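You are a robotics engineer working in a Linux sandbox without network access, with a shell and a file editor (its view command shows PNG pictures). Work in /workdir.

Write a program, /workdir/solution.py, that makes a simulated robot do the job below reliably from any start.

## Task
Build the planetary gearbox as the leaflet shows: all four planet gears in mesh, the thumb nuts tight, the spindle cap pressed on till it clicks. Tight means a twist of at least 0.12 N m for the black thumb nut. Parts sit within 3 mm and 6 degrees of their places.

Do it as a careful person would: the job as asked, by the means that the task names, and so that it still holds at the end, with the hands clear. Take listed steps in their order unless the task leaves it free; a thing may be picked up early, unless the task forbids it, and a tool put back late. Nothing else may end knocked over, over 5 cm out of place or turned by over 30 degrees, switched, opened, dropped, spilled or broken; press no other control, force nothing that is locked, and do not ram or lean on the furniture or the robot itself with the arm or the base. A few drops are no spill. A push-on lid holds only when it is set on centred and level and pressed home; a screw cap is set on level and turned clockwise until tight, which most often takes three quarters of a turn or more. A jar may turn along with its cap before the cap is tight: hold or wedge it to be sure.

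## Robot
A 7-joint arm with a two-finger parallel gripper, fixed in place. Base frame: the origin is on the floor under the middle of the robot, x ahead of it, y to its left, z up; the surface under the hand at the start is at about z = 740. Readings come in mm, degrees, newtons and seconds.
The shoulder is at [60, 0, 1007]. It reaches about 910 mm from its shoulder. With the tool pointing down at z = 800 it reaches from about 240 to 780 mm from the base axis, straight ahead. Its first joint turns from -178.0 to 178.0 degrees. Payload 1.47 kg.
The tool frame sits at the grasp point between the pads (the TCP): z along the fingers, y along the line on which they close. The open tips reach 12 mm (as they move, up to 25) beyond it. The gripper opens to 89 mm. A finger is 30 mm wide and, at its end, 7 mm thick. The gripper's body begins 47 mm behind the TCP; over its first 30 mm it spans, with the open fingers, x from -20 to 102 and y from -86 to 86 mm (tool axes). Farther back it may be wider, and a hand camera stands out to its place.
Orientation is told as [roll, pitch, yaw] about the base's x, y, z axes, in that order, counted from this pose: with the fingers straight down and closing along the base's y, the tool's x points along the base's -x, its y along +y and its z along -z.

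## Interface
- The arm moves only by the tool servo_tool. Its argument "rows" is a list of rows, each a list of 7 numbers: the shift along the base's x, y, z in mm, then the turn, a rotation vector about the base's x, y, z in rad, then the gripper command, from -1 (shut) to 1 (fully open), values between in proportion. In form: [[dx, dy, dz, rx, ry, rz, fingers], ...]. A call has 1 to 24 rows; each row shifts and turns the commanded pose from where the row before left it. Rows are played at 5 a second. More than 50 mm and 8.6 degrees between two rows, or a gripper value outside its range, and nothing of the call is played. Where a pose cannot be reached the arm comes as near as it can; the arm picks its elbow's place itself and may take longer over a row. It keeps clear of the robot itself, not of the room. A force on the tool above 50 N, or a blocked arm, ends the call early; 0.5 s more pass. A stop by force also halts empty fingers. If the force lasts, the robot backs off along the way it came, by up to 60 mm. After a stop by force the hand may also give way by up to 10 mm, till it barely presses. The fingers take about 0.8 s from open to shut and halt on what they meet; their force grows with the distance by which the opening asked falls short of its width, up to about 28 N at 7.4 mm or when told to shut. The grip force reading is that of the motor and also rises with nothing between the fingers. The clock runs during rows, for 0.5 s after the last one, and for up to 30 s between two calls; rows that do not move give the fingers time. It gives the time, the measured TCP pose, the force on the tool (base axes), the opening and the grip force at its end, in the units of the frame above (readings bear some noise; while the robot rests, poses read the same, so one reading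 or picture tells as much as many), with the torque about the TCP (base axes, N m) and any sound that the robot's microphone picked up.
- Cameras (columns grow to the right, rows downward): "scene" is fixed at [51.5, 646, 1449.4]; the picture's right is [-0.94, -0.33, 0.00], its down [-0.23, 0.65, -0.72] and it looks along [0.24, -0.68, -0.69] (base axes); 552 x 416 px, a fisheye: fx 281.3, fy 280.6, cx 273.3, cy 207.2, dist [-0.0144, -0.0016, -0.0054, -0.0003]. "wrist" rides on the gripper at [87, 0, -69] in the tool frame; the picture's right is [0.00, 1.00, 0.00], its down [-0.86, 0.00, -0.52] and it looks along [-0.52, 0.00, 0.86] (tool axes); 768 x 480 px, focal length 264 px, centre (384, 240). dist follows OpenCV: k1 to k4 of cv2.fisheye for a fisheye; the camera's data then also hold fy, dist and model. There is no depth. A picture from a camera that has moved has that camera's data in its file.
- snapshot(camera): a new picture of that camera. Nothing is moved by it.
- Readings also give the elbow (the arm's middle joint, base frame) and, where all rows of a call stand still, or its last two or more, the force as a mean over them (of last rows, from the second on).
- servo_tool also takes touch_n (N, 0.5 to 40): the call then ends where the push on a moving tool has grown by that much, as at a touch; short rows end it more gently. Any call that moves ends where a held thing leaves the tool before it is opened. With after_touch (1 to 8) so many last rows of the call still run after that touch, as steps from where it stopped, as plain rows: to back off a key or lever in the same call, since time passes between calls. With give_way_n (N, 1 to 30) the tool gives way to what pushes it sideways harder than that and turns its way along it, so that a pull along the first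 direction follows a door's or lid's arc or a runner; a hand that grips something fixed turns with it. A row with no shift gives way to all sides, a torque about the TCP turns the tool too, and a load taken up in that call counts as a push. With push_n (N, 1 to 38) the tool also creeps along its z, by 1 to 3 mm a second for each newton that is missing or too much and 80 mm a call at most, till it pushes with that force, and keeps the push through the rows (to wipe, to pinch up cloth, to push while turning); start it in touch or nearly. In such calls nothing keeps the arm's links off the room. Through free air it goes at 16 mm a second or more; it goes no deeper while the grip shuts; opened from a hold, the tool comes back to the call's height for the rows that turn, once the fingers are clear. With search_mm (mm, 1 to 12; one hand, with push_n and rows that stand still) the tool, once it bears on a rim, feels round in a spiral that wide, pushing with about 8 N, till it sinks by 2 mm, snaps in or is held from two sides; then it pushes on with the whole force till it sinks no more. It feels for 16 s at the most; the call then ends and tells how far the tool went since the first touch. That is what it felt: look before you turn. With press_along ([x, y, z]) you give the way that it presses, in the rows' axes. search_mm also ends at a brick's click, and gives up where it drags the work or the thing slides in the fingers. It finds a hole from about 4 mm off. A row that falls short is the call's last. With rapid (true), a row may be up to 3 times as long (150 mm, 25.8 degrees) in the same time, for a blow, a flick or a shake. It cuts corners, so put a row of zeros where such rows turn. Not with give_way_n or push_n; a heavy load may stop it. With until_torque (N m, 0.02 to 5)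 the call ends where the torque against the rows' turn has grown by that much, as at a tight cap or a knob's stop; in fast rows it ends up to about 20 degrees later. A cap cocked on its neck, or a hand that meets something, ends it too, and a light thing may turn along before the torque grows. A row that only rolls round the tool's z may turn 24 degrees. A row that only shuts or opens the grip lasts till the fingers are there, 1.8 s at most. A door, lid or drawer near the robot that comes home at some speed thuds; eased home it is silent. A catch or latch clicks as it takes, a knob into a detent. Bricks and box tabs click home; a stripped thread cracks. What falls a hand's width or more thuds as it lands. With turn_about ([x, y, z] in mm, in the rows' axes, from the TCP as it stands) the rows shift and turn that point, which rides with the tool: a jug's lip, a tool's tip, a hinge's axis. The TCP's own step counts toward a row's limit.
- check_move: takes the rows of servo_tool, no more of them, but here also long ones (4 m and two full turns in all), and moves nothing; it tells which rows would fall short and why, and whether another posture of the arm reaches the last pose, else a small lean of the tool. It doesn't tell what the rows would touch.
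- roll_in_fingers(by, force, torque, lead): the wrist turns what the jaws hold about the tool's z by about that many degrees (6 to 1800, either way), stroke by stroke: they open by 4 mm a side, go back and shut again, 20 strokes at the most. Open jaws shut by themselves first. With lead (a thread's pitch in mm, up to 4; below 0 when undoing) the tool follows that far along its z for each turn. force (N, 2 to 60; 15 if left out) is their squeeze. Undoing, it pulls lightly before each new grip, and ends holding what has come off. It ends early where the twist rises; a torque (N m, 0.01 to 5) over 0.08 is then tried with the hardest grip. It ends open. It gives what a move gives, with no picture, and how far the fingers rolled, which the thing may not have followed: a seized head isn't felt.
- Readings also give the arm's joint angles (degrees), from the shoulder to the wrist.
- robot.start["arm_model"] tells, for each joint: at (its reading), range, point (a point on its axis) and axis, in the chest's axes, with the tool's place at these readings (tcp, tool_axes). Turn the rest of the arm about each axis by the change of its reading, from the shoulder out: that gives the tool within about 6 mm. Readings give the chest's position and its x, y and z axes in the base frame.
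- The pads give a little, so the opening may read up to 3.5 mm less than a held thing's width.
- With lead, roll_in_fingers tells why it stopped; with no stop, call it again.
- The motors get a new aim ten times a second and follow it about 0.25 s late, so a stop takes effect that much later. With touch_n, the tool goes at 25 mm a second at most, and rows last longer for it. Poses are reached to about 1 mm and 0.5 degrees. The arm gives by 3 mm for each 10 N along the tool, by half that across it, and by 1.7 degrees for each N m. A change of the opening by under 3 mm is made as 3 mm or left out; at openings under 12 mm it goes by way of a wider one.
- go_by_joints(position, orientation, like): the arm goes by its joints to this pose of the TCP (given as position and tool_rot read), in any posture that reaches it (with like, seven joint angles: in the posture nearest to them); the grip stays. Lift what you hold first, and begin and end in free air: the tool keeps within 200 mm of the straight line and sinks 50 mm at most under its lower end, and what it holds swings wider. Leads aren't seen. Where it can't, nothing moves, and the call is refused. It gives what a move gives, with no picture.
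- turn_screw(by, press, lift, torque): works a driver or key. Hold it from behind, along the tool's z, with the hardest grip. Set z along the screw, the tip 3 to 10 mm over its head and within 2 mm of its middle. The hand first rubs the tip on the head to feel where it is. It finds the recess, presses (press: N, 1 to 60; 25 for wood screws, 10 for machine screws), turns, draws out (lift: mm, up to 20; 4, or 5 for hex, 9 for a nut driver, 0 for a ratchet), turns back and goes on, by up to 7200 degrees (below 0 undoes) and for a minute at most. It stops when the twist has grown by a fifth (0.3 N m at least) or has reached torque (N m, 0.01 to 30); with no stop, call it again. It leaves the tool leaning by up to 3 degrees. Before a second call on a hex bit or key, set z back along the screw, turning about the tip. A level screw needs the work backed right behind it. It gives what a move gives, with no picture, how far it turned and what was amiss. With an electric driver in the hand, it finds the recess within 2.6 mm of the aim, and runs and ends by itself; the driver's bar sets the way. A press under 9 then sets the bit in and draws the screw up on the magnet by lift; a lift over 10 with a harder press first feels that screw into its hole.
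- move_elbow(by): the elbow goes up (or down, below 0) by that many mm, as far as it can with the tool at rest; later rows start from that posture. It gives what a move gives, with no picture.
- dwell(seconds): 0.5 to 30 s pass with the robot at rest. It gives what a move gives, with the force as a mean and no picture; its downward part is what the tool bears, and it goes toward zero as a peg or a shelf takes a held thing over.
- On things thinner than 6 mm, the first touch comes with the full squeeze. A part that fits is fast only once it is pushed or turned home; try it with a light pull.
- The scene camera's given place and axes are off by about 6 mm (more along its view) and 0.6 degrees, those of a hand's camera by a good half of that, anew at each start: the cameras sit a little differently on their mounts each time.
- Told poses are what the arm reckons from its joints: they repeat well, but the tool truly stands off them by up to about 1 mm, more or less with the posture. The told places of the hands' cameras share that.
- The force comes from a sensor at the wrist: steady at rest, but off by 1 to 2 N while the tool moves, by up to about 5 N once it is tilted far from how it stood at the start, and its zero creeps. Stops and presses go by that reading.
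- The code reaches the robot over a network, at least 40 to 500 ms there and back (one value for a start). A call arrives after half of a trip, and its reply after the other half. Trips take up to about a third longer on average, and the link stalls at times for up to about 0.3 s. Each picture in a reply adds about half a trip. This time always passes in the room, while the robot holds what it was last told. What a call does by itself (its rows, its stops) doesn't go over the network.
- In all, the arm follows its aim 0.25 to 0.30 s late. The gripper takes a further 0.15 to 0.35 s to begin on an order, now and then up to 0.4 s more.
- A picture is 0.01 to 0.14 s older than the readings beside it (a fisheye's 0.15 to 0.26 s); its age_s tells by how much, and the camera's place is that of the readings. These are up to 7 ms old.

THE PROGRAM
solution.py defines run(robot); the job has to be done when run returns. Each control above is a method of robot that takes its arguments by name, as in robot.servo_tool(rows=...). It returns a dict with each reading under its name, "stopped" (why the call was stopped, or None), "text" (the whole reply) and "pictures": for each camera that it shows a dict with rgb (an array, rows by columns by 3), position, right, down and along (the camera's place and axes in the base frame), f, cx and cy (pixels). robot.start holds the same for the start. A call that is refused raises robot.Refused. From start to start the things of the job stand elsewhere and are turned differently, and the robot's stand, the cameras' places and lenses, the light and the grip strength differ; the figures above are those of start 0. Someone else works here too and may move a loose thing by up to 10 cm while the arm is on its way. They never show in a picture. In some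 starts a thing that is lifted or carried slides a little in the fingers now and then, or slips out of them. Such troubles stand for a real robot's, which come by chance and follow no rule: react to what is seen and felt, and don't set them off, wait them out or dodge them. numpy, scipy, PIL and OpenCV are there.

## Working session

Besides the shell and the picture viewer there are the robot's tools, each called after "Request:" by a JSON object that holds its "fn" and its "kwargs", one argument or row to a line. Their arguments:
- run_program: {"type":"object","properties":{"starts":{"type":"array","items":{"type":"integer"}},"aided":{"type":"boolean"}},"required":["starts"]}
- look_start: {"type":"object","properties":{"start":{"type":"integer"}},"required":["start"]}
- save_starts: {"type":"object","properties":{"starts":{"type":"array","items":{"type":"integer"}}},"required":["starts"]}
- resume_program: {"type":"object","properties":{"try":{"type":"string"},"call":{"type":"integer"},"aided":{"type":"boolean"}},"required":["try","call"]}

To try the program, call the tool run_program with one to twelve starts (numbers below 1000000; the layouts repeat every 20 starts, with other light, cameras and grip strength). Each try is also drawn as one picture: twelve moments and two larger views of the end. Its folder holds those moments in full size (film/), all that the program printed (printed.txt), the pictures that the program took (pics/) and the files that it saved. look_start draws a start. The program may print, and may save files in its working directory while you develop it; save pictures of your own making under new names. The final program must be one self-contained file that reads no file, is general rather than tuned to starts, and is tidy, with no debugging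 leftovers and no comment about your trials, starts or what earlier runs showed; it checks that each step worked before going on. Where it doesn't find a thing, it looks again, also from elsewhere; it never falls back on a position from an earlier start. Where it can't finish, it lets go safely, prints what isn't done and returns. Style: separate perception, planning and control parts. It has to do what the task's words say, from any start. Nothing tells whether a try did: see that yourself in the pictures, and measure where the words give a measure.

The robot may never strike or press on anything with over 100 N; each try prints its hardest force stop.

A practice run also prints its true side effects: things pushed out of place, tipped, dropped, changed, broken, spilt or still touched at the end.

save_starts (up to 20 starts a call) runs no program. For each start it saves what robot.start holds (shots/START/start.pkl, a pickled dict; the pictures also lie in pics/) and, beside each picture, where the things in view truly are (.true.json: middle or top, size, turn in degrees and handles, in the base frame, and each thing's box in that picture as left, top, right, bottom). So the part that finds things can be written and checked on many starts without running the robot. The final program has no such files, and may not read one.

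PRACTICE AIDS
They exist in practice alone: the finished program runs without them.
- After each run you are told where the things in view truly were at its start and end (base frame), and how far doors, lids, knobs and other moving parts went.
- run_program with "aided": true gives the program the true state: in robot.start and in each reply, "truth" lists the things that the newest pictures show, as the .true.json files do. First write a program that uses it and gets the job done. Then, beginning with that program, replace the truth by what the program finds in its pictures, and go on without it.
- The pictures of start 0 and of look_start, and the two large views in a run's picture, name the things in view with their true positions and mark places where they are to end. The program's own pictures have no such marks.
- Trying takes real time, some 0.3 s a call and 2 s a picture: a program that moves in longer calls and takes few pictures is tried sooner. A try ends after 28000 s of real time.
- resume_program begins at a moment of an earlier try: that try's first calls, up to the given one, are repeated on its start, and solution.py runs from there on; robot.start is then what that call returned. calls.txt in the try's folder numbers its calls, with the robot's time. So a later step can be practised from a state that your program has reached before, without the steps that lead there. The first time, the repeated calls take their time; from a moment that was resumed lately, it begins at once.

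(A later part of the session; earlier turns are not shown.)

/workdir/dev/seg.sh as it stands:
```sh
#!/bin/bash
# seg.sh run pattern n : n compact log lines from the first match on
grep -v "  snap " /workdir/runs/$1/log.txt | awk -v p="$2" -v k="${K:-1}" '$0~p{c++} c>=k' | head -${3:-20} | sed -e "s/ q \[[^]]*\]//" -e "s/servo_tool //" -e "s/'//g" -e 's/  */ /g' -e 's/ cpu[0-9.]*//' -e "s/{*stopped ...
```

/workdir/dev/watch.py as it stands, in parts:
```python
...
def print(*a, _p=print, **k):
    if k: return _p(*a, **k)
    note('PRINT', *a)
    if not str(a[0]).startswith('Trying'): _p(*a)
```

```bash
cd /workdir && W=210 dev/seg.sh 015_start47 "choose \\\\(nut" 70 | sed -n '9,70p' | grep -v "d: \[0.0,0.0,0.0\]} .* w [23][0-9]\.[0-9] [0-9]\.[0-9] *$" | cut -c1-200 | tail -34; grep -ho "heard[^,}]*" runs/015_*/log.txt | sort | uniq -c
```

```text
[448s #257] {n: 2,d: [0.0,0.0,0.0]} -> [352.3,-94.2,833.5] [-0.3,0.0,-53.0] F [-1.47,-1.48,0.34] T [0.07,0.01,-0.03] w 24.4 28.1 
[453s #258] {until_torque: 0.06,n: 13,d: [-0.0,-0.0,-0.8]} -> [352.4,-94.3,832.4] [0.5,0.5,16.9] F [-4.2,0.6,3.4] T [0.09,0.04,0.01] w 24.4 28.1 
[459s #261] {n: 2,d: [-0.3,0.3,0.3]} -> [352.8,-94.7,832.0] [-0.1,0.0,-52.9] F [-0.5,-0.4,0.1] T [0.05,-0.08,-0.01] w 33.5 0.1 
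[461s #262] {n: 2,d: [0.0,0.0,0.0]} -> [352.5,-94.8,832.0] [-0.2,0.0,-52.9] F [-1.08,-1.29,0.59] T [0.05,0.03,-0.02] w 24.4 28.1 
[465s #263] {until_torque: 0.06,n: 13,d: [-0.0,-0.0,-0.8]} -> [352.6,-94.0,830.9] [0.2,0.3,16.8] F [-0.4,-0.5,0.0] T [0.08,-0.08,-0.02] w 24.4 27.8 
[470s #266] {n: 2,d: [0.3,-0.3,1.1]} -> [353.1,-94.6,831.7] [0.0,0.1,-53.2] F [-0.6,-0.7,0.2] T [0.1,-0.09,-0.01] w 33.3 0.0 
[472s #267] {n: 2,d: [0.0,0.0,0.0]} -> [352.7,-94.9,831.8] [-0.1,0.2,-53.2] F [-1.38,-1.43,0.38] T [0.08,-0.05,-0.01] w 24.4 27.8 
[481s #268] {until_torque: 0.06,n: 24,d: [-0.0,0.0,-0.8]} -> [352.7,-94.1,831.0] [0.6,0.0,28.6] F [1.0,-1.4,-0.8] T [0.12,-0.07,-0.03] w 24.4 28.0 
[482s #269] {until_torque: 0.06,n: 1,d: [-0.0,0.0,-0.0]} -> [353.0,-94.1,831.4] [0.5,0.4,17.1] F [1.6,-0.8,-2.5] T [0.06,-0.09,-0.01] w 24.4 27.7 
[489s #272] {n: 2,d: [0.2,0.2,-1.1]} -> [352.9,-94.3,830.7] [0.1,0.1,-52.9] F [-0.5,-0.6,0.3] T [0.08,-0.09,-0.01] w 33.5 0.0 
[491s #273] {n: 2,d: [0.0,0.0,0.0]} -> [352.0,-94.5,830.4] [0.1,0.1,-53.0] F [-1.74,-2.0,0.61] T [0.12,-0.07,-0.02] w 24.4 28.2 
[497s #274] {until_torque: 0.06,n: 24,d: [0.0,0.0,-0.8]} -> [352.2,-94.2,829.8] [0.3,-0.1,53.1] F [-1.6,-0.3,0.3] T [0.04,-0.09,-0.04] w 24.4 28.1 TORQUE r23
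[499s #275] {n: 4,d: [0.0,0.0,-3.0]} -> [352.3,-94.2,829.8] [0.4,-0.1,53.1] F [-4.3,0.7,8.1] T [0.15,0.02,-0.02] w 24.4 28.0 
[508s #276] {until_torque: 0.2,n: 24,d: [0.0,0.0,0.0]} -> [352.6,-94.2,829.0] [0.4,0.2,18.0] F [-1.4,0.2,0.7] T [0.09,-0.09,-0.01] w 24.4 27.8 TORQUE r24
[509s #277] {n: 2,d: [0.0,0.0,0.5]} -> [352.6,-94.2,829.0] [0.4,0.2,18.1] F [-0.8,-0.9,0.5] T [0.1,-0.08,-0.02] w 24.4 27.7 
[509s #277] == tighten () -> True
[511s #279] {n: 3,d: [0.0,0.0,36.0]} -> [352.4,-94.5,865.7] [0.4,0.2,18.1] F [-0.5,-0.6,0.3] T [0.09,-0.08,-0.02] w 31.7 0.1 
[511s #280] == check_built -> True [(base,[407.0,-99.1],84.4,0.79),(carrier,[406.2,-98.7],0.2,0.66),(sun,[406.6,-98.9],-1.2,0.76)]
[511s #280] == seen nut [-0.5 0.1 -1. ] [0.2 0.6 0. ] s0.73
[511s #280] == let_go TRUTH base [406.0,-100.0,778.0] y84 t0; nut [352.0,-94.0,803.0] y-167 t0
[511s #280] == choose (nut) -> (<nut p[ 362.07 -364.75 749.38] yaw1.7 tilt0.1 s0.78>,<grip w24 c0.5 lean0 p[ 0. 0. 32.6]>,True)
[518s #281] {n: 23,d: [9.8,-270.2,-23.7]} -> [363.7,-365.0,842.4] [0.2,0.1,136.8] F [-0.46,-0.77,0.18] T [0.06,-0.09,-0.01] w 31.7 0.1 
[518s #282] == seen nut [ 0.2 -0.1 -0. ] [-0. 0. 0.3] s0.73
[519s #283] {n: 3,d: [-1.3,0.2,-35.5]} -> [361.8,-364.6,806.7] [-0.3,-0.1,136.8] F [-0.5,-0.7,0.2] T [0.09,-0.08,-0.01] w 31.7 0.0 
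[521s #284] {touch_n: 5,n: 6,d: [0.6,-0.3,-24.8]} -> [362.3,-365.4,781.8] [0.3,-0.1,137.1] F [-0.5,-0.7,0.4] T [0.09,-0.08,-0.01] w 31.7 0.1 
[523s #285] {n: 2,d: [0.0,0.0,0.0]} -> [362.4,-365.4,781.8] [0.3,-0.1,137.1] F [-0.54,-0.63,0.44] T [0.08,-0.1,0.0] w 24.4 28.1 
[524s #286] {n: 4,d: [0.0,0.0,45.6]} -> [362.6,-365.8,827.8] [0.3,0.0,137.1] F [-0.6,-0.6,0.0] T [0.08,-0.1,-0.01] w 24.4 28.3 
[524s #287] == check_held p[-0.2 -0.1 32.5] axis[-0.8 -0.1] yaw-44.7 s0.78
[530s #288] {n: 24,d: [44.5,145.1,34.6]} -> [407.8,-221.1,861.9] [0.4,-0.3,-119.2] F [-0.5,-1.2,0.1] T [0.16,-0.08,-0.01] w 24.4 27.6 
[534s #289] {n: 15,d: [22.3,72.6,-1.9]} -> [430.7,-149.0,860.1] [0.0,-0.7,-65.5] F [-0.56,-0.77,0.09] T [0.08,-0.1,-0.01] w 24.4 27.9 
[534s #290] == check_held p[-0.1 -0.1 32.4] axis[-0.5 0. ] yaw-44.8 s0.64
[534s #290] == check_built -> True [(base,[405.7,-99.1],84.4,0.79),(carrier,[405.8,-99.0],0.7,0.74),(sun,[405.8,-98.8],-0.4,0.79)]
[536s #291] {n: 5,d: [-2.6,0.6,-21.3]} -> [427.4,-148.7,838.6] [0.0,-0.6,-65.0] F [-0.49,-0.67,0.2] T [0.09,-0.1,-0.01] w 24.4 28.0 
[537s #292] {touch_n: 5,n: 8,d: [0.7,0.3,-13.8]} -> [427.8,-148.6,834.7] [0.0,-0.6,-65.0] F [-0.5,-0.5,0.6] T [0.09,-0.09,0.0] w 24.4 28.2 TOUCH r4
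      8 heard': 'snap'
      1 heard': 'thud
      1 heard': 'thud'
```

```bash
cd /workdir && cat > tmp/t17.py <<'E'
import re,sys,numpy as np
for run in sys.argv[1:]:
    out=[];prev=None
    for line in open(f'runs/{run}/log.txt'):
        g=re.search(r"-> (\[[^\]]*\]) (\[[^\]]*\]) F (\[[^\]]*\])",line)
        if not g: 
            if 'choose (nut' in line: out.append('|')
            continue
        yaw=eval(g[2])[2]; u=re.search(r"'until_torque': ([\d.]+)",line)
        if u:
            st='!' if 'the torque' in line else ''; d=(prev-yaw)%360; F=eval(g[3])
            if u[1]!='0.06' or st: out.append(f"{u[1][1:]}{st}:{d:.0f}"+(f"(F{np.hypot(*F[:2]):.0f},{F[2]:.0f})" if np.linalg.norm(F)>6 else ''))
            elif d>100: out.append('-')
        prev=yaw
    if out: print(run[-2:],''.join(o if o=='-' else o+' ' for o in out))
E
python tmp/t17.py $(ls runs | grep 015_); grep -h "thud" runs/015_*/log.txt | cut -c1-60; W=170 dev/seg.sh 015_start58 "choose \\\\(crank" 60 | grep -A12 "check_built" | grep "lower\|touch\|seen\|let_go\|snap" | cut -c1-190
```

```text
42 | .1:184 .1:88 -----.06!:252 .2!:32 | | .1:184 .1:88 -----.06!:257 .2!:26 | | 
45 | .1:184 .1:88 -----.06!:262 .2:35 .2:4 .06!:1 .2:35 .2:4(F3,5) .06!:0 .2!:13 | .1:184(F5,4) .1:88 -----.06!:264 .2:34 .2:3 .06!:0 .2!:11 | .1:184 .1:88 -----.06!:261 .2:35 .2:5 .06!:0 .2:35 .2:4 .06!:3 .2!:22 
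47 | .1:184 .1:88 -----.06!:254 .2!:35 | .1:184 .1:88 -----.06!:258 .2!:29 | .1:184 .1:88 ------.06!:86 .2:35 .2:4 .06!:1 .2!:6 
48 | .1:184(F6,4) .1:88 ----.06!:22 .2:35(F5,8) .2:4(F4,8) -.06!:197 .2!:24 | .1:184 .1:88 -----.06!:222 .2!:21 | | .1:183 .1:88 -----.06!:251 .2:35 .2:4 .06!:1 .2!:15 
50 | .1:184 .1:88 .06!:220 -----.06!:30 .2!:33 | .1:184 .1:88 -----.06!:255 .2!:26 | .1:184 .1:88 -.06!:272 ---.06!:278 .2:23(F3,5) .06!:0 .2!:3 
53 | .1:184 .1:88 ----.06!:223 .2:36(F4,4) .2:4(F4,4) -.06!:4 .2!:26 | .1:184 .1:88 -----.06!:258 .2!:24 | .1:184 .1:88 -----.06!:261 .2!:24 
56 | .1:184 .1:88 -----.06!:262 .2!:20 | .1:184 .1:88 -----.06!:256 .2!:27 | .1:184 .1:88 -----.06!:256 .2!:22 
58 | | .1:184 .1:88 -----.06!:260 .2!:27 | .1:184 .1:88 -----.06!:259 .2!:27 | .1:184 .1:88 -----.06!:260 .2:35 .2:4 .06!:0 .2!:26 
59 | .1:184 .1:88 -----.06!:260 .2:35 .2:4 .06!:1 .2!:8 | .1:184 .1:88 -----.06!:261 .2:35 .2:4 .06!:1 .2!:2 | | .1:184 .1:88 -----.06!:269 .2:32 .06!:1 .2!:5 
[593s #314]    servo_tool {'n': 2, 'd': [0.0, 0.0, 5.0]} -> 
[254s #131]    servo_tool {'n': 24, 'd': [19.8, -3.9, 114.5]
[889s #413] {touch_n: 6,n: 6,d: [0.2,-0.3,-14.3]} -> [493.8,295.1,830.9] [0.3,0.3,164.6] F [0.7,0.3,1.1] T [-0.07,0.12,0.01] w 25.6 28.0 TOUCH r5
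[889s #413] == lower -> 6.1
[893s #415] {touch_n: 13,n: 7,d: [0.6,0.8,-10.9]} -> [494.6,294.4,829.2] [-0.1,0.1,164.6] F [0.7,0.3,0.4] T [-0.06,0.1,0.0] w 25.6 27.8 TOUCH r7
[893s #415] == lower -> 4.4
[896s #417] {touch_n: 8,n: 6,d: [-0.8,-0.0,-9.7]} -> [494.0,294.5,827.8] [0.4,0.2,164.6] F [0.9,-0.1,1.7] T [-0.08,0.08,0.01] w 25.6 27.5 TOUCH r5
[896s #417] == lower -> 3.0
[900s #419] {touch_n: 13,n: 6,d: [-0.3,-0.0,-8.4]} -> [492.6,294.6,821.8] [0.3,0.3,164.6] F [2.5,1.4,2.9] T [-0.05,-0.01,0.03] w 25.6 28.0 
[900s #419] == lower -> -3.0
[905s #423] == seen crank [ 0.2 0.2 -1.7] [-0. 0.6 -3.7] s0.67
[905s #423] == let_go TRUTH base [493.0,294.0,778.0] y-5 t0; crank [505.0,292.0,813.0] y-9 t1
[910s #425] == seen cap [ 0.2 0.1 -0. ] [-0. 0. -0.2] s0.66
[914s #427] {touch_n: 5,n: 7,d: [0.2,-0.4,-25.2]} -> [665.0,12.0,778.3] [0.2,-0.2,179.2] F [0.8,0.4,0.4] T [-0.07,0.12,0.01] w 27.4 0.0 
[947s #447] {touch_n: 6,n: 8,d: [-0.3,0.6,-18.2]} -> [493.4,294.2,836.0] [-0.4,0.4,-169.5] F [0.4,0.2,1.4] T [-0.08,0.13,0.01] w 18.0 27.6 TOUCH r8
[947s #447] == lower -> 0.3
[949s #448] {touch_n: 15,n: 5,d: [0.1,0.2,-7.9]} -> [493.4,294.3,834.4] [-0.3,0.4,-169.5] F [0.4,0.3,1.4] T [-0.14,0.11,0.03] w 18.0 28.1 {heard: snap,TOUCH r5
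```

```bash
cd /workdir && cat > dev/sum.py <<'E'
import re,sys,glob
for d in sorted(glob.glob(f'/workdir/runs/{sys.argv[1]}_*')):
    out=[]
    for line in open(d+'/log.txt'):
        m=re.match(r'\[(\d+)s #\d+\] (==|!!|>>) (\w+) (.*)',line)
        if not m: continue
        if m[3]=='choose': out.append('|'+m[4][1:4]+('' if 'True)' in m[4] else '*'))
        if m[3]=='lower': out.append(str(round(float(m[4].split()[1]))))
        if m[3]=='SETBACK': out.append('!'+m[4].split()[2][:4])
        if m[3]=='set_down' : out.append('down')
        t=m[1]
    print(d.split('start')[1],t+'s',' '.join(out).replace(' |','|'))
E
python dev/sum.py 015; grep -h "until_torque': 0.2" runs/015_start{45,58,59}/log.txt | grep -v "the torque" | sed -E "s/.*'n': ([0-9]+).* T \[[^,]*, [^,]*, ([^]]*)\] w [0-9.]+ ([0-9.]+).*/\1:\2@\3/" | tr '\n' ' '
```

```text
41 400s |bea 0|car 0|rin 0|sun !slip|sun* down|sun* !did|sun* !did|sun* !did|sun* !did|sun* down|sun* !did|sun* !did|sun* !did
42 1044s |bea 0|car !did|car 0|rin !is|rin -1|sun !is|sun -2|pla -2|pla -2|pla !is|pla -2|pla !is|pla -1|bra 6 -1|nut 5|nut !slip|nut 5 !cann|nut* !is|nut* !is
45 1043s |bea -1|car 0|rin 0|sun -2|pla -2|pla -2|pla -1|pla 12 12 12 13 12 12 12 12 12 12 12 12 12 12 !did down|pla 12 12 12 12 13 -2|bra 6 6 -1|nut 4|nut 4|nut 4|cra -3|cap 7
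47 838s |bea 0|car 0|rin 0|sun -1|pla -2|pla -1|pla 0|pla* down|pla 0|bra 8 0|nut 6|nut 6|nut 6|cra 7 6 -2|cap 1
48 793s |bea 0|car 0|rin -1|sun -2|pla -2|pla 14 -2|pla 0|pla -1|bra -2|nut 4|nut 4|nut* down|nut 4|cra -2|cap 0
50 863s |bea -1|car 0|rin 0|sun -1|pla -2|pla 15 16 17 1|pla 0|pla* down|pla -2|bra 0|nut 5|nut 4|nut 4|cra !did|cra -2|cap 0
53 943s |bea 0|car 0|rin 0|sun -1|pla -2|pla -1|pla -2|pla* down|pla -2|bra 6 -1|nut 5|nut 5|nut 5|cra 6 4 -3|cap 1
55 248s |bea 0|car 0|rin 0|sun* !did
56 802s |bea 0|car -1|rin -1|sun -2|pla -2|pla -2|pla !did|pla -1|pla !slip|pla -2|bra 6 7 6 6 6 -1|nut 4|nut 5|nut 5|cra -2|cap 0
57 368s |bea 0|car 0|rin -1|sun !slip|sun* !did|sun* !did|sun* !did|sun* !did|sun* !did|sun* !did|sun* !did
58 953s |bea 0|car -1|rin -1|sun -2|pla -1|pla -2|pla -1|pla* down|pla -1|bra 6 -1|nut !slip|nut 4|nut 4|nut 4|cra 6 4 3 -3|cap !did|cap 0
59 989s |bea 0|car 0|rin 0|sun -1|pla -1|pla 17 14 -1|pla -1|pla* down|pla !did|pla -2|bra 7 -1|nut 4|nut 4|nut* down|nut 4|cra -2|cap 1
24:0.09@27.9 3:0.12@27.9 24:0.11@28.1 3:0.12@28.0 24:0.11@27.8 2:0.06@27.8 24:0.16@28.2 3:0.11@27.5 24:0.1@28.2 3:0.1@28.3 24:0.16@27.8 3:0.16@27.2 24:0.1@27.9 3:0.16@27.7 24:0.13@28.0 3:0.14@27.6 22:0.09@28.2 
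```

```bash
cd /workdir && cat > tmp/t18.py <<'E'
import re,sys,glob,numpy as np
np.set_printoptions(precision=2,suppress=True)
R={}
for d in sorted(glob.glob('runs/015_*')):
    prev=None; last=None; pe=None
    for line in open(d+'/log.txt'):
        g=re.search(r"\{([^}]*)\} -> (\[[^\]]*\]) (\[[^\]]*\])",line)
        if not g: continue
        o=eval('{'+g[1]+'}'); p=np.array(eval(g[2]))
        if 'd' in o and prev is not None:
            e=p-prev-o['d']; dd=np.array(o['d']); rad=np.r_[(p[:2]-[60,0])/np.linalg.norm(p[:2]-[60,0])]; e2=np.array([e[:2]@rad,e[1]*rad[0]-e[0]*rad[1],e[2]])
            key=None
            if 'stopped' not in line and 'until' not in line:
                if 'touch_n' in o: key='feel%d'%o['touch_n']
                elif np.linalg.norm(dd[:2])<4 and dd[2]<-15: key='down'
                elif np.linalg.norm(dd[:2])<4 and dd[2]>15: key='up'
                elif np.linalg.norm(dd)==0 and o['n']==2: key='still'
                elif np.linalg.norm(dd[:2])>30: key='travel'
                elif 0<np.linalg.norm(dd)<3: key='small'
            elif 'touch_n' in o: key='touch%d'%o['touch_n']
            if key: R.setdefault(key,[]).append(np.r_[e2,pe if pe is not None else np.zeros(3)])
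            pe=e2
        prev=p
for k,v in R.items():
    v=np.array(v)
    if len(v)>20: print(k,len(v),'mean',v[:,:3].mean(0),'sd',v[:,:3].std(0),'corr with previous',np.array([np.corrcoef(v[:,i],v[:,3+i])[0,1] for i in range(3)]))
E
python tmp/t18.py
```

```text
travel 966 mean [ 0.   -0.02 -0.01] sd [0.52 0.5  0.43] corr with previous [-0.28 -0.25 -0.25]
down 242 mean [-0.12  0.09 -0.12] sd [0.43 0.41 0.4 ] corr with previous [-0.36 -0.31 -0.46]
feel5 162 mean [ 0.03 -0.03  0.02] sd [0.44 0.47 0.44] corr with previous [-0.47 -0.43 -0.49]
still 679 mean [-0.  -0.1  0. ] sd [0.31 0.42 0.4 ] corr with previous [-0.18 -0.42 -0.03]
up 308 mean [-0.06  0.05 -0.18] sd [0.41 0.37 0.93] corr with previous [-0.3  -0.34  0.  ]
feel6 28 mean [ 0.35 -0.01  1.92] sd [0.35 0.39 0.69] corr with previous [ 0.18 -0.51  0.17]
touch6 93 mean [0.27 0.01 5.37] sd [0.44 0.31 4.57] corr with previous [-0.02 -0.1  -0.2 ]
touch5 31 mean [ 0.15 -0.07  7.8 ] sd [0.72 0.56 2.  ] corr with previous [ 0.12 -0.18 -0.46]
small 258 mean [-0.02 -0.06 -0.18] sd [0.4  0.42 0.43] corr with previous [-0.44 -0.43 -0.  ]
```

```bash
cd /workdir && for d in runs/015_start*; do echo -n "${d#runs/015_start}:$(grep -m1 -E " w 2[12]\.[0-9] [12][0-9]\." $d/log.txt | sed -E 's/.* w [0-9.]+ ([0-9.]+).*/\1/') "; done; echo; W=150 dev/seg.sh 015_start59 "choose \\\\(nut" 200 | grep -B2 -A8 -m1 "until_torque: 0.2" | grep -v "d: \[0.0,0.0,0.0\]} .* w 3"
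```

```text
41:27.5 42:28.0 45:28.0 47:28.1 48:27.8 50:27.6 53:27.7 55:27.6 56:28.2 57:20.7 58:27.9 59:27.6 
[558s #290] {until_torque: 0.06,n: 24,d: [0.0,-0.0,-0.8]} -> [599.8,280.2,830.7] [-0.2,0.1,92.6] F [-1.7,0.9,0.5] T [-0.04,-0.03,-0.05] w 24.5 27.6 TO
[560s #291] {n: 4,d: [0.0,0.0,-3.0]} -> [599.8,280.2,830.7] [-0.2,0.1,92.7] F [-3.4,-1.1,5.6] T [-0.06,0.0,-0.01] w 24.5 27.8 
[569s #292] {until_torque: 0.2,n: 24,d: [0.0,0.0,0.0]} -> [600.2,280.6,830.1] [-0.4,0.0,57.3] F [0.3,2.0,3.3] T [0.01,0.05,0.1] w 24.5 27.9 
[570s #293] {until_torque: 0.2,n: 3,d: [0.0,0.0,0.0]} -> [600.2,280.3,829.8] [-0.1,-0.2,53.1] F [-2.0,0.5,4.5] T [-0.05,-0.03,0.16] w 24.5 27.7 
[572s #294] {n: 2,d: [0.0,0.0,0.5]} -> [600.2,280.3,829.8] [-0.1,-0.2,52.8] F [-1.9,0.5,4.7] T [-0.02,0.01,0.06] w 24.5 27.7 
[572s #294] == tighten () -> False
[578s #297] {n: 2,d: [0.4,-0.5,2.1]} -> [600.6,279.7,830.2] [-0.3,-0.2,-8.0] F [0.1,0.6,0.4] T [-0.08,0.01,-0.01] w 33.7 0.0 
[580s #298] {n: 2,d: [0.0,0.0,0.0]} -> [600.5,279.6,830.1] [-0.3,-0.2,-8.0] F [-0.28,0.37,0.57] T [-0.14,-0.04,0.0] w 24.5 27.8 
[581s #299] {until_torque: 0.06,n: 24,d: [0.0,-0.0,-0.8]} -> [600.4,279.6,830.1] [-0.3,-0.2,-9.3] F [-0.2,0.3,0.6] T [-0.06,0.06,-0.12] w 24.5 28.0 TO
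```

```bash
cd /workdir && wc -l src/*.py dev/* && cat src/00_head.py src/60_arm.py
```

```text
   111 src/00_head.py
   181 src/10_solids.py
    40 src/15_parts.py
    72 src/20_things.py
   160 src/30_fit.py
   186 src/40_detect.py
   114 src/45_locate.py
   396 src/50_plan.py
   129 src/60_arm.py
   150 src/70_scout.py
   352 src/80_job.py
    89 dev/ba.py
    69 dev/collect.py
    88 dev/exp1.py
   106 dev/exp2.py
   101 dev/exp3.py
    91 dev/exp4.py
    19 dev/exp5.py
    49 dev/lib.py
     3 dev/seg.sh
    40 dev/shapefit.py
     3 dev/show.sh
    12 dev/sum.py
    36 dev/trace.py
    45 dev/watch.py
  2642 total
"""Builds the planetary gearbox of the leaflet with one arm and its wrist camera.

The file has five parts: geometry and models of the parts, perception, planning,
control of the arm, and the job itself.  Lengths are in mm, angles in degrees.
"""
from functools import cached_property

import cv2
import numpy as np
from scipy import ndimage
from scipy.spatial.transform import Rotation

cv2.setNumThreads(1)

UP = np.array([0.0, 0.0, 1.0])
TABLE_Z = 740.0
BOARD_Z = TABLE_Z + 9.0


# =============================================================================
# Geometry
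# =============================================================================

def unit(v):
    v = np.asarray(v, float)
    return v / np.maximum(np.linalg.norm(v, axis=-1, keepdims=True), 1e-9)


def wrap(angle, period=360.0):
    return (angle + period / 2) % period - period / 2


def heading(v):
    return np.degrees(np.arctan2(v[1], v[0]))


def towards(angle):
    """The level unit vector with this heading."""
    return np.array([np.cos(np.radians(angle)), np.sin(np.radians(angle)), 0.0])


def turn(axis, angle):
    return Rotation.from_rotvec(unit(axis) * np.radians(angle)).as_matrix()


def turn_vector(matrix):
    return Rotation.from_matrix(matrix).as_rotvec()


def angle_between(a, b):
    return np.degrees(np.arccos(np.clip(unit(a) @ unit(b), -1, 1)))


def swing(a, b):
    """The smallest rotation that takes direction a to direction b."""
    axis = np.cross(a, b)
    if np.linalg.norm(axis) < 1e-9:
        axis = np.cross(a, [0.6, 0.8, 0.0] if abs(a[2]) > 0.5 else UP)
    return turn(axis, angle_between(a, b))


class Pose:
    """A rigid transform: rotation R, then shift p."""

    def __init__(self, p=(0, 0, 0), R=None):
        self.p = np.array(p, float)
        self.R = np.eye(3) if R is None else np.array(R, float)

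    @staticmethod
    def level(p, yaw=0.0):
        return Pose(p, turn(UP, yaw))

    def __matmul__(self, other):
        return Pose(self.R @ other.p + self.p, self.R @ other.R)

    def __call__(self, points):
        return np.asarray(points, float) @ self.R.T + self.p

    def inverse(self):
        return Pose(-self.R.T @ self.p, self.R.T)

    def shifted(self, shift):
        return Pose(self.p + shift, self.R)

    def turned(self, rotation, about=None):
        about = self.p if about is None else about
        return Pose(about + rotation @ (self.p - about), rotation @ self.R)

    def nudged(self, step):
        """This pose after a step of three shifts and a rotation vector."""
        return Pose(self.p + step[:3], Rotation.from_rotvec(step[3:]).as_matrix() @ self.R)

    def step_to(self, other):
        return np.r_[other.p - self.p, turn_vector(other.R @ self.R.T)]

    def gap_to(self, other):
        step = self.step_to(other)
        return np.linalg.norm(step[:3]), np.degrees(np.linalg.norm(step[3:]))

    @property
    def axis(self):
        return self.R[:, 2]

    @property
    def tilt(self):
        return angle_between(self.axis, UP)

    @property
    def yaw(self):
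        return heading((swing(self.axis, UP) @ self.R)[:, 0])



# =============================================================================
# Control
# =============================================================================

class Setback(Exception):
    """A step did not work, but may if it is tried again."""


class Defeat(Exception):
    """The job cannot go on."""


class Arm:
    """Moves the tool and the fingers, and takes pictures."""

    TOOL_AT_ZERO = np.diag([-1.0, 1.0, -1.0])
    STILL = np.zeros(6)

    def __init__(self, robot, linkage, bench):
        self.robot, self.linkage, self.bench = robot, linkage, bench
        self.reading, self.mount = robot.start, Mount()
        self.fingers, self.clicked = 1.0, False
        self.held, self.held_width = None, 0.0  # the part between the fingers, at its pose in the tool's frame

    @property
    def pose(self):
        axes = Rotation.from_euler("xyz", self.reading["tool_rot"], degrees=True).as_matrix()
        return Pose(self.reading["position"], axes @ self.TOOL_AT_ZERO)

    @property
    def opening(self):
        return self.reading["grip_width"]

    @property
    def stop(self):
        return self.reading.get("stopped") or ""

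    def call(self, control, **arguments):
        """Runs a control of the robot; tells whether it ran to its end."""
        try:
            self.reading = getattr(self.robot, control)(**arguments)
        except self.robot.Refused as refusal:
            raise Setback(f"the robot refused a move ({refusal})") from None
        self.clicked |= any(sound in str(self.reading.get("heard")) for sound in ("snap", "click"))
        if self.held and self.opening < self.held_width - 5:
            raise Setback(f"the {self.held.kind} slipped out of the fingers")
        return not self.stop

    def play(self, steps, **options):
        rows = [[*map(float, step), self.fingers] for step in steps]
        return all(self.call("servo_tool", rows=rows[first:first + 24], **options) for first in range(0, len(rows), 24))

    def follow(self, way, stride=45.0, rest=1, **options):
        """Goes through the waypoints in straight lines; tells whether nothing stopped it."""
        steps = []
        for start, goal in zip([self.pose, *way], way):
            shift, angle = start.gap_to(goal)
            count = int(max(shift / stride, angle / 8.4)) + 1
            if shift > 0.05 or angle > 0.02:
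                steps += [start.step_to(goal) / count] * count
        return self.play(steps + [self.STILL] * rest, **options)

    def is_at(self, goal):
        shift, angle = self.pose.gap_to(goal)
        return shift < 5 and angle < 2.5

    def travel(self, goal, opening=None):
        """Goes to a pose by a route over the things on the table, setting the fingers on the way."""
        if opening is not None:
            self.fingers = self.command(opening)
        self.follow(route(self.linkage, self.bench, self.pose, goal, self.opening, self.held), rest=2)
        if not self.is_at(goal):
            self.play([self.STILL] * 3)
            self.regain_posture()
            self.follow(route(self.linkage, self.bench, self.pose, goal, self.opening, self.held), rest=2)
        if not self.is_at(goal):
            raise Setback("the arm did not get where it was sent")

    def swing_to(self, goal):
        """Goes to a pose high over the table by the joints, into the posture with the elbow up."""
        orientation = Rotation.from_matrix(goal.R @ self.TOOL_AT_ZERO).as_euler("xyz", degrees=True)
        posture = self.linkage.posture(goal)
        self.call("go_by_joints", position=goal.p.tolist(), orientation=orientation.tolist(),
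                  **({} if posture is None else {"like": posture.tolist()}))

    def regain_posture(self):
        """Goes up and into the usual posture, with the tool pointing down."""
        high = np.r_[self.linkage.shoulder[:2], TABLE_Z + 340] + 430 * towards(self.linkage.bearing(self.pose.p))
        self.rise(80)
        self.follow([self.linkage.within_reach(Pose(high, self.pose.R))])
        self.swing_to(self.linkage.posed(high, 0))

    def feel(self, goal, force, stride=5.0):
        """Goes slowly towards a pose; tells whether it got there without a touch of that force."""
        return self.follow([goal], stride, touch_n=force)

    def rise(self, height):
        return self.follow([self.linkage.within_reach(self.pose.shifted(height * UP))], 20)

    def lift_clear(self):
        """Rises straight up until the hand, and what it holds, is above everything near."""
        self.rise(max(self.bench.headroom(self.pose, self.opening, self.held), 5))

    def roll(self, angle, step, advance=0.0, **options):
        """Rolls about the tool's axis (clockwise from behind) in rows of at most `step`, advancing along it."""
        count = int(np.ceil(abs(angle) / step))
        axis = self.pose.axis
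        return self.play([np.r_[advance * axis, np.radians(angle) * axis] / count] * count, **options)

    @staticmethod
    def command(opening):
        return float(np.clip(2 * opening / FULL_OPENING - 1, -1, 1))

    def open_to(self, opening):
        self.held, self.fingers = None, self.command(opening)
        self.play([self.STILL] * 2)

    def close_on(self, width):
        """Shuts the fingers; tells whether they met something of about that width."""
        self.open_to(0)
        self.held_width = self.opening
        return -3.5 < self.opening - width < 3

    def look(self):
        picture = self.robot.snapshot(camera="wrist")["pictures"]["wrist"]
        self.mount.learn(self.pose, camera_pose(picture))
        return View(picture, self.mount, self.opening)
```

```bash
cd /workdir && cat src/80_job.py
```

```text
# =============================================================================
# The job: building
# =============================================================================

STEPS = ["bearing", "carrier", "ring", "sun"] + ["planet"] * 4 + ["bracket"] + ["nut"] * 3 + ["crank", "cap"]

# Height of each seat over the table, and how far above its seat a part first meets what it goes onto.
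SEAT_HEIGHT = {"bearing": 10, "carrier": 17, "ring": 10, "sun": 23, "planet": 23, "bracket": 48.8, "nut": 56.4,
               "crank": 58, "cap": 66}
ENTRY = {"bearing": 66, "carrier": 59, "ring": 52.4, "sun": 53, "planet": 18.2, "bracket": 16.2, "nut": 6,
         "crank": 7, "cap": 10}
TOOTH_HEIGHT = 14.0


def seats(bench, kind):
    """The poses in which the next part of this kind is in its place."""
    base = bench.base.pose
    spot, yaw, count = base([0, 0, SEAT_HEIGHT[kind]]), 0.0, len(bench.fitted(kind))

    def turned(part):
        return wrap(bench.fitted(part)[0].pose.yaw - base.yaw, PERIOD[part])

    if kind == "sun":
        yaw = wrap(4 * turned("carrier"), 30)
    elif kind == "planet":
        by_ring, by_sun = 15 - 2 * turned("carrier"), 15 + 2 * turned("carrier") - turned("sun")
        spot, yaw = bench.fitted("carrier")[0].pose(PINS[count] + 6 * UP), by_ring + wrap(by_sun - by_ring, 30) / 2
    elif kind == "nut":
        spot = base(STUDS[count] + SEAT_HEIGHT[kind] * UP)
    elif kind == "crank":
        yaw = turned("sun")
    return [Pose.level(spot, base.yaw + yaw + extra) for extra in range(0, 360, PERIOD[kind] or 15)]


class Builder:
    """Puts the parts on the base one after another."""

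    ATTEMPTS = 8
    SEATED = 2.0  # a part that stops less than this above its seat is home
    STROKE = 145.0  # the wrist turns a nut from this angle to its negative
    TIGHT = 0.2  # N m

    def __init__(self, robot):
        self.bench, self.linkage = Bench(), Linkage(robot.start)
        self.arm = Arm(robot, self.linkage, self.bench)
        self.planner = Planner(self.linkage, self.bench)
        self.scout = Scout(self.arm, self.planner, self.bench)
        self.steps = list(STEPS)
        self.missing = []  # (kind, where it was lost)

    def build(self):
        self.persist(self.scout.survey)
        self.persist(self.scout.find_base)
        self.persist(self.take_stock)
        while self.steps:
            self.planner.failed = []
            self.persist(lambda: self.install(self.steps[0]))
            self.steps.pop(0)

    def persist(self, step):
        """Runs a step until it works."""
        for _ in range(self.ATTEMPTS):
            try:
                self.tidy_up()
                return step()
            except Setback as setback:
                reason = str(setback)
                print(f"Trying again: {reason}.")
        raise Defeat(reason)

    def take_stock(self):
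        known = [thing.kind for thing in self.bench.loose]
        self.scout.take_stock([kind for index, kind in enumerate(STEPS) if STEPS[:index].count(kind) >= known.count(kind)])

    def tidy_up(self):
        """Empties the hand and finds again the parts that were lost."""
        held = self.arm.held
        if held and self.arm.opening < self.arm.held_width - 5:
            self.missing.append((held.kind, (self.arm.pose @ held.pose).p))
            self.arm.held = None
            self.arm.lift_clear()
        elif held:
            self.arm.lift_clear()
            self.set_down()
        while self.missing:
            self.bench.loose.append(self.scout.find(*self.missing[0]))
            self.missing.pop(0)

    def install(self, kind):
        """Takes a part to its place, first setting it upright or handier where no grip serves both ends."""
        for _ in range(4):
            part, grip, direct = self.choose(kind)
            self.take(part, grip)
            seat = self.seat_for_held() if direct else None
            if seat is not None:
                return self.fasten_nut(seat) if kind == "nut" else self.put_on(seat)
            self.set_down()
            self.tidy_up()
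        raise Setback(f"the {kind} could not be brought into a grip that fits it")

    def choose(self, kind):
        """(part, grip, whether that grip also seats it) for the easiest part of a kind."""
        parts = sorted((thing for thing in self.bench.loose if thing.kind == kind), key=lambda thing: thing.pose.tilt)
        for part in parts:
            grip = self.planner.direct_grip(part, seats(self.bench, kind), ENTRY[kind] + 20)
            if grip:
                return part, grip, True
        for part in parts:
            grip = self.planner.restaging_grip(part)
            if grip:
                return part, grip, False
        self.forget(parts[0])
        raise Setback(f"the hand cannot get at the {kind}")

    def forget(self, part):
        self.bench.loose.remove(part)
        self.missing.append((part.kind, part.middle))

    def take(self, part, grip):
        """Picks a part up, after a look from just above it."""
        arm, tool = self.arm, part.pose @ grip.pose
        arm.travel(self.linkage.within_reach(tool.shifted(-60 * tool.axis)), grip.opening)
        spread = STANDING if part.pose.tilt < 1 else LYING
        seen = self.scout.refit(arm.look(), part, spread, self.scout.neighbours(part.middle, part))
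        if seen.support < 0.4:
            self.planner.failed.append(tool)
            self.forget(part)
            raise Setback(f"the {part.kind} is no longer where it was")
        tool = seen.pose @ grip.pose
        arm.follow([tool.shifted(-25 * tool.axis)], 20)
        arm.feel(tool, 5)
        if arm.pose.gap_to(tool)[0] > 3.5 or not arm.close_on(grip.width):
            self.planner.failed.append(tool)
            arm.open_to(grip.opening)
            arm.follow([self.linkage.within_reach(arm.pose.shifted(-50 * tool.axis))], 20)
            for thing in sorted(self.bench.loose, key=lambda thing: np.linalg.norm(thing.middle - part.middle))[:1]:
                self.forget(thing)
            raise Setback(f"the fingers did not get round the {part.kind}")
        self.bench.loose.remove(part)
        arm.held = seen.at(arm.pose.inverse() @ seen.pose)
        arm.held.pose.p[1] -= (arm.held.pose @ grip.pose).p[1]
        arm.lift_clear()
        self.scout.check_held(arm.look())

    def grip_on_held(self):
        return Grip(self.arm.held.pose.inverse(), self.arm.held_width, 0)

    def set_down(self):
        """Puts the held part on a free spot of a board."""
        arm, grip = self.arm, self.grip_on_held()
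        part = arm.held.at(arm.pose @ arm.held.pose)
        pose = self.planner.resting(part, grip, self.planner.free_spots(part))[1]
        if pose is None:
            pose = self.planner.as_held(part, grip)
        tool = pose @ grip.pose
        arm.travel(tool.shifted(20 * UP))
        arm.feel(tool.shifted(-UP), 4, 3)
        arm.open_to(grip.opening)
        self.missing.append((part.kind, part.at(pose).middle))
        arm.follow([self.linkage.within_reach(arm.pose.shifted(-30 * tool.axis + 5 * UP))], 15)

    def seat_for_held(self):
        """The seat that suits the part as it really sits in the fingers, or None."""
        kind = self.arm.held.kind
        if angle_between(self.arm.held.pose.axis, -UP) > 20:
            return None
        return self.planner.seating(self.grip_on_held(), seats(self.bench, kind), ENTRY[kind] + 20, {})[1]

    def tool_for(self, pose):
        return pose @ self.arm.held.pose.inverse()

    def aim(self, seat):
        """Holds the part over its seat, measures both anew and gives the seat as it now is."""
        arm = self.arm
        for _ in range(3):
            tool = self.tool_for(seat)
            arm.travel(self.linkage.within_reach(tool.shifted(self.bench.headroom(tool, arm.opening, arm.held) * UP)))
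            view, before = arm.look(), arm.held.pose
            self.scout.check_held(view)
            if not self.scout.check_built(view):
                self.scout.find_base_again()
            elif before.gap_to(arm.held.pose)[1] < 4 and before.gap_to(arm.held.pose)[0] < 3:
                return min(seats(self.bench, arm.held.kind), key=lambda pose: pose.gap_to(seat)[1])
            if self.seat_for_held() is None:
                break
            seat = min(seats(self.bench, arm.held.kind), key=lambda pose: pose.gap_to(seat)[1])
        raise Setback(f"the {arm.held.kind} could not be lined up with its place")

    def height_over(self, seat):
        return (self.arm.pose @ self.arm.held.pose).p[2] - seat.p[2]

    def lower(self, pose, start, force, stride=3.0):
        """Lowers the held part from `start` over a pose until it touches; tells how far over the pose it stopped."""
        tool = self.tool_for(pose)
        self.arm.follow([tool.shifted(start * UP)], 10, rest=2)
        self.arm.feel(tool.shifted(-4 * UP), force, stride)
        return self.height_over(pose)

    def work_in(self, seat, left):
        """Frees a part that has stopped short of its seat by setting it down again a little turned or aside."""
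        kind = self.arm.held.kind
        turns = [np.r_[0, 0, 0, 0, 0, np.radians(angle)] for angle in (5, -5, 10, -10)]
        shifts = [np.r_[radius * towards(angle), 0, 0, 0] for radius in (0.8, 1.5) for angle in (0, 180, 60, 240, 120, 300)]
        while left > self.SEATED:
            if kind == "planet" and abs(left - TOOTH_HEIGHT) < 2.2:
                nudges = turns
            elif left > ENTRY[kind] - 2:
                nudges = shifts if kind == "crank" else shifts[6:]
            else:
                nudges = []
            stuck = left
            for nudge in [np.zeros(6), *nudges]:
                left = self.lower(seat.nudged(nudge), left + 1.5, 8 if nudge.any() else 13, 2.0)
                if left < max(stuck - 2, self.SEATED):
                    break
            else:
                break
        return left

    def insert(self, seat):
        """Lowers the held part onto its seat, and gives that seat."""
        kind = self.arm.held.kind
        for attempt in range(3):
            seat = self.aim(seat)
            left = self.lower(seat, ENTRY[kind] + 4, 6)
            if attempt or left < ENTRY[kind] - 2 or kind == "crank":
                left = self.work_in(seat, left)
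            if left > self.SEATED and attempt == 2:
                self.arm.play([self.arm.STILL] * 3, push_n=10, search_mm=3, press_along=[0, 0, -1])
                self.arm.feel(self.arm.pose.shifted(-(self.height_over(seat) + 3) * UP), 8, 3)
                left = self.height_over(seat)
            if left < self.SEATED:
                return seat
            self.arm.lift_clear()
        raise Setback(f"the {kind} did not go down onto its seat")

    def put_on(self, seat):
        kind = self.arm.held.kind
        seat = self.press_cap(seat) if kind == "cap" else self.insert(seat)
        if kind == "crank":
            seat = self.set_crank(seat)
        self.let_go(kind, seat)

    def set_crank(self, seat):
        """Turns the seated crank to where the leaflet shows it."""
        shown = Pose.level(seat.p, self.bench.base.pose.yaw)
        angle = wrap(shown.yaw - (self.arm.pose @ self.arm.held.pose).yaw)
        if abs(angle) > 1.5:
            self.arm.follow([self.arm.pose.turned(turn(UP, angle * share), seat.p) for share in np.linspace(0.2, 1, 5)],
                            touch_n=8)
        return shown

    def press_cap(self, seat):
        """Presses the cap onto the spindle until it clicks."""
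        arm = self.arm
        arm.clicked = False
        for force in (15, 22, 30):
            seat = self.aim(seat)
            if self.lower(seat, ENTRY["cap"] + 4, 6) < ENTRY["cap"] - 1.5 and not arm.clicked:
                arm.feel(self.tool_for(seat).shifted(-(3 + 0.3 * force) * UP), force, 2.0)
            if arm.clicked:
                return seat
            arm.lift_clear()
        raise Setback("the cap did not click")

    def let_go(self, kind, seat):
        """Leaves a part on its seat and checks that it stays there."""
        arm, part = self.arm, Thing(kind, seat)
        arm.open_to(arm.opening + 7)
        self.bench.built.append(part)
        arm.rise(max(self.bench.headroom(arm.pose, arm.opening), TABLE_Z + 125 - arm.pose.p[2]))
        view = arm.look()
        self.scout.check_built(view)
        part = self.bench.built.pop()
        seen = self.scout.refit(view, part, SEATED, self.bench.built)
        if seen.support < 0.4 or not in_place(seen, part):
            seen = self.scout.inspect(kind, part.middle)
        if seen and not in_place(seen, part):
            self.bench.loose.append(seen)
            raise Setback(f"the {kind} does not sit in its place")
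        self.bench.built.append(part)

    def fasten_nut(self, seat):
        """Sets the held nut on its stud, runs it down stroke by stroke and tightens it."""
        arm = self.arm
        seat = self.aim(min(seats(self.bench, "nut"),
                            key=lambda pose: abs(self.linkage.attitude(self.tool_for(pose))[1] - self.STROKE + 8)))
        left = self.lower(seat, ENTRY["nut"] + 4, 5, 2.0)
        if abs(left - ENTRY["nut"]) > 3.5:
            raise Setback("the nut did not land on its stud")
        start, width = arm.pose.shifted(-1.2 * UP), arm.held_width
        arm.follow([start] + [start.turned(turn(UP, -angle), seat.p).shifted(-angle / 360 * UP)
                              for angle in np.arange(8, 2 * self.STROKE - 15, 8)], until_torque=0.1)
        arm.open_to(width + 9)
        try:
            self.run_down(seat, width)
        except Setback:
            arm.open_to(width + 9)
            arm.rise(40)
            self.missing.append(("nut", seat.p))
            raise
        self.let_go("nut", seat)

    def run_down(self, seat, width):
        arm, sweep = self.arm, 2 * self.STROKE
        grip_height = 8.5 + tip_depth(width)
        for stroke in range(1, 13):
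            left = max(5.5 - stroke * sweep / 360, 0)
            arm.roll(self.linkage.attitude(arm.pose)[1] - self.STROKE, 23.5)
            arm.follow([self.linkage.posed(seat.p + (left + grip_height) * UP, self.STROKE)])
            if not arm.close_on(width):
                raise Setback("the nut came off its stud")
            if not arm.roll(sweep, 23.5 if left > 1.5 else 12, sweep / 360, until_torque=0.06) and left < 2 and self.tighten():
                return
            arm.open_to(width + 9)
        raise Setback("the nut did not get tight")

    def tighten(self):
        """Turns the gripped nut on slowly, pressing down so that the base stays put; tells whether it got tight."""
        arm = self.arm
        room = min(40, self.linkage.attitude(arm.pose)[1] + self.STROKE + 12)
        arm.follow([arm.pose.shifted(-3 * UP)], 1.5)
        tight = not arm.roll(room, 1.5, until_torque=self.TIGHT) and "torque" in arm.stop
        arm.follow([arm.pose.shifted(0.5 * UP)])
        return tight

    def withdraw(self):
        """Sets down what the hand still holds and takes the arm away."""
        try:
            if self.arm.held and self.arm.opening > self.arm.held_width - 5:
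                self.arm.lift_clear()
                self.set_down()
            self.arm.held = None
            self.arm.regain_posture()
        except Setback as setback:
            print(f"The arm could not withdraw: {setback}.")


def in_place(seen, part):
    return np.linalg.norm(seen.middle - part.middle) < 2.7 and seen.pose.tilt < 6


def run(robot):
    builder = Builder(robot)
    try:
        builder.build()
        print("The gearbox is built.")
    except Defeat as defeat:
        print(f"Stopped: {defeat}. Not fitted: {', '.join(builder.steps)}.")
    builder.withdraw()
```

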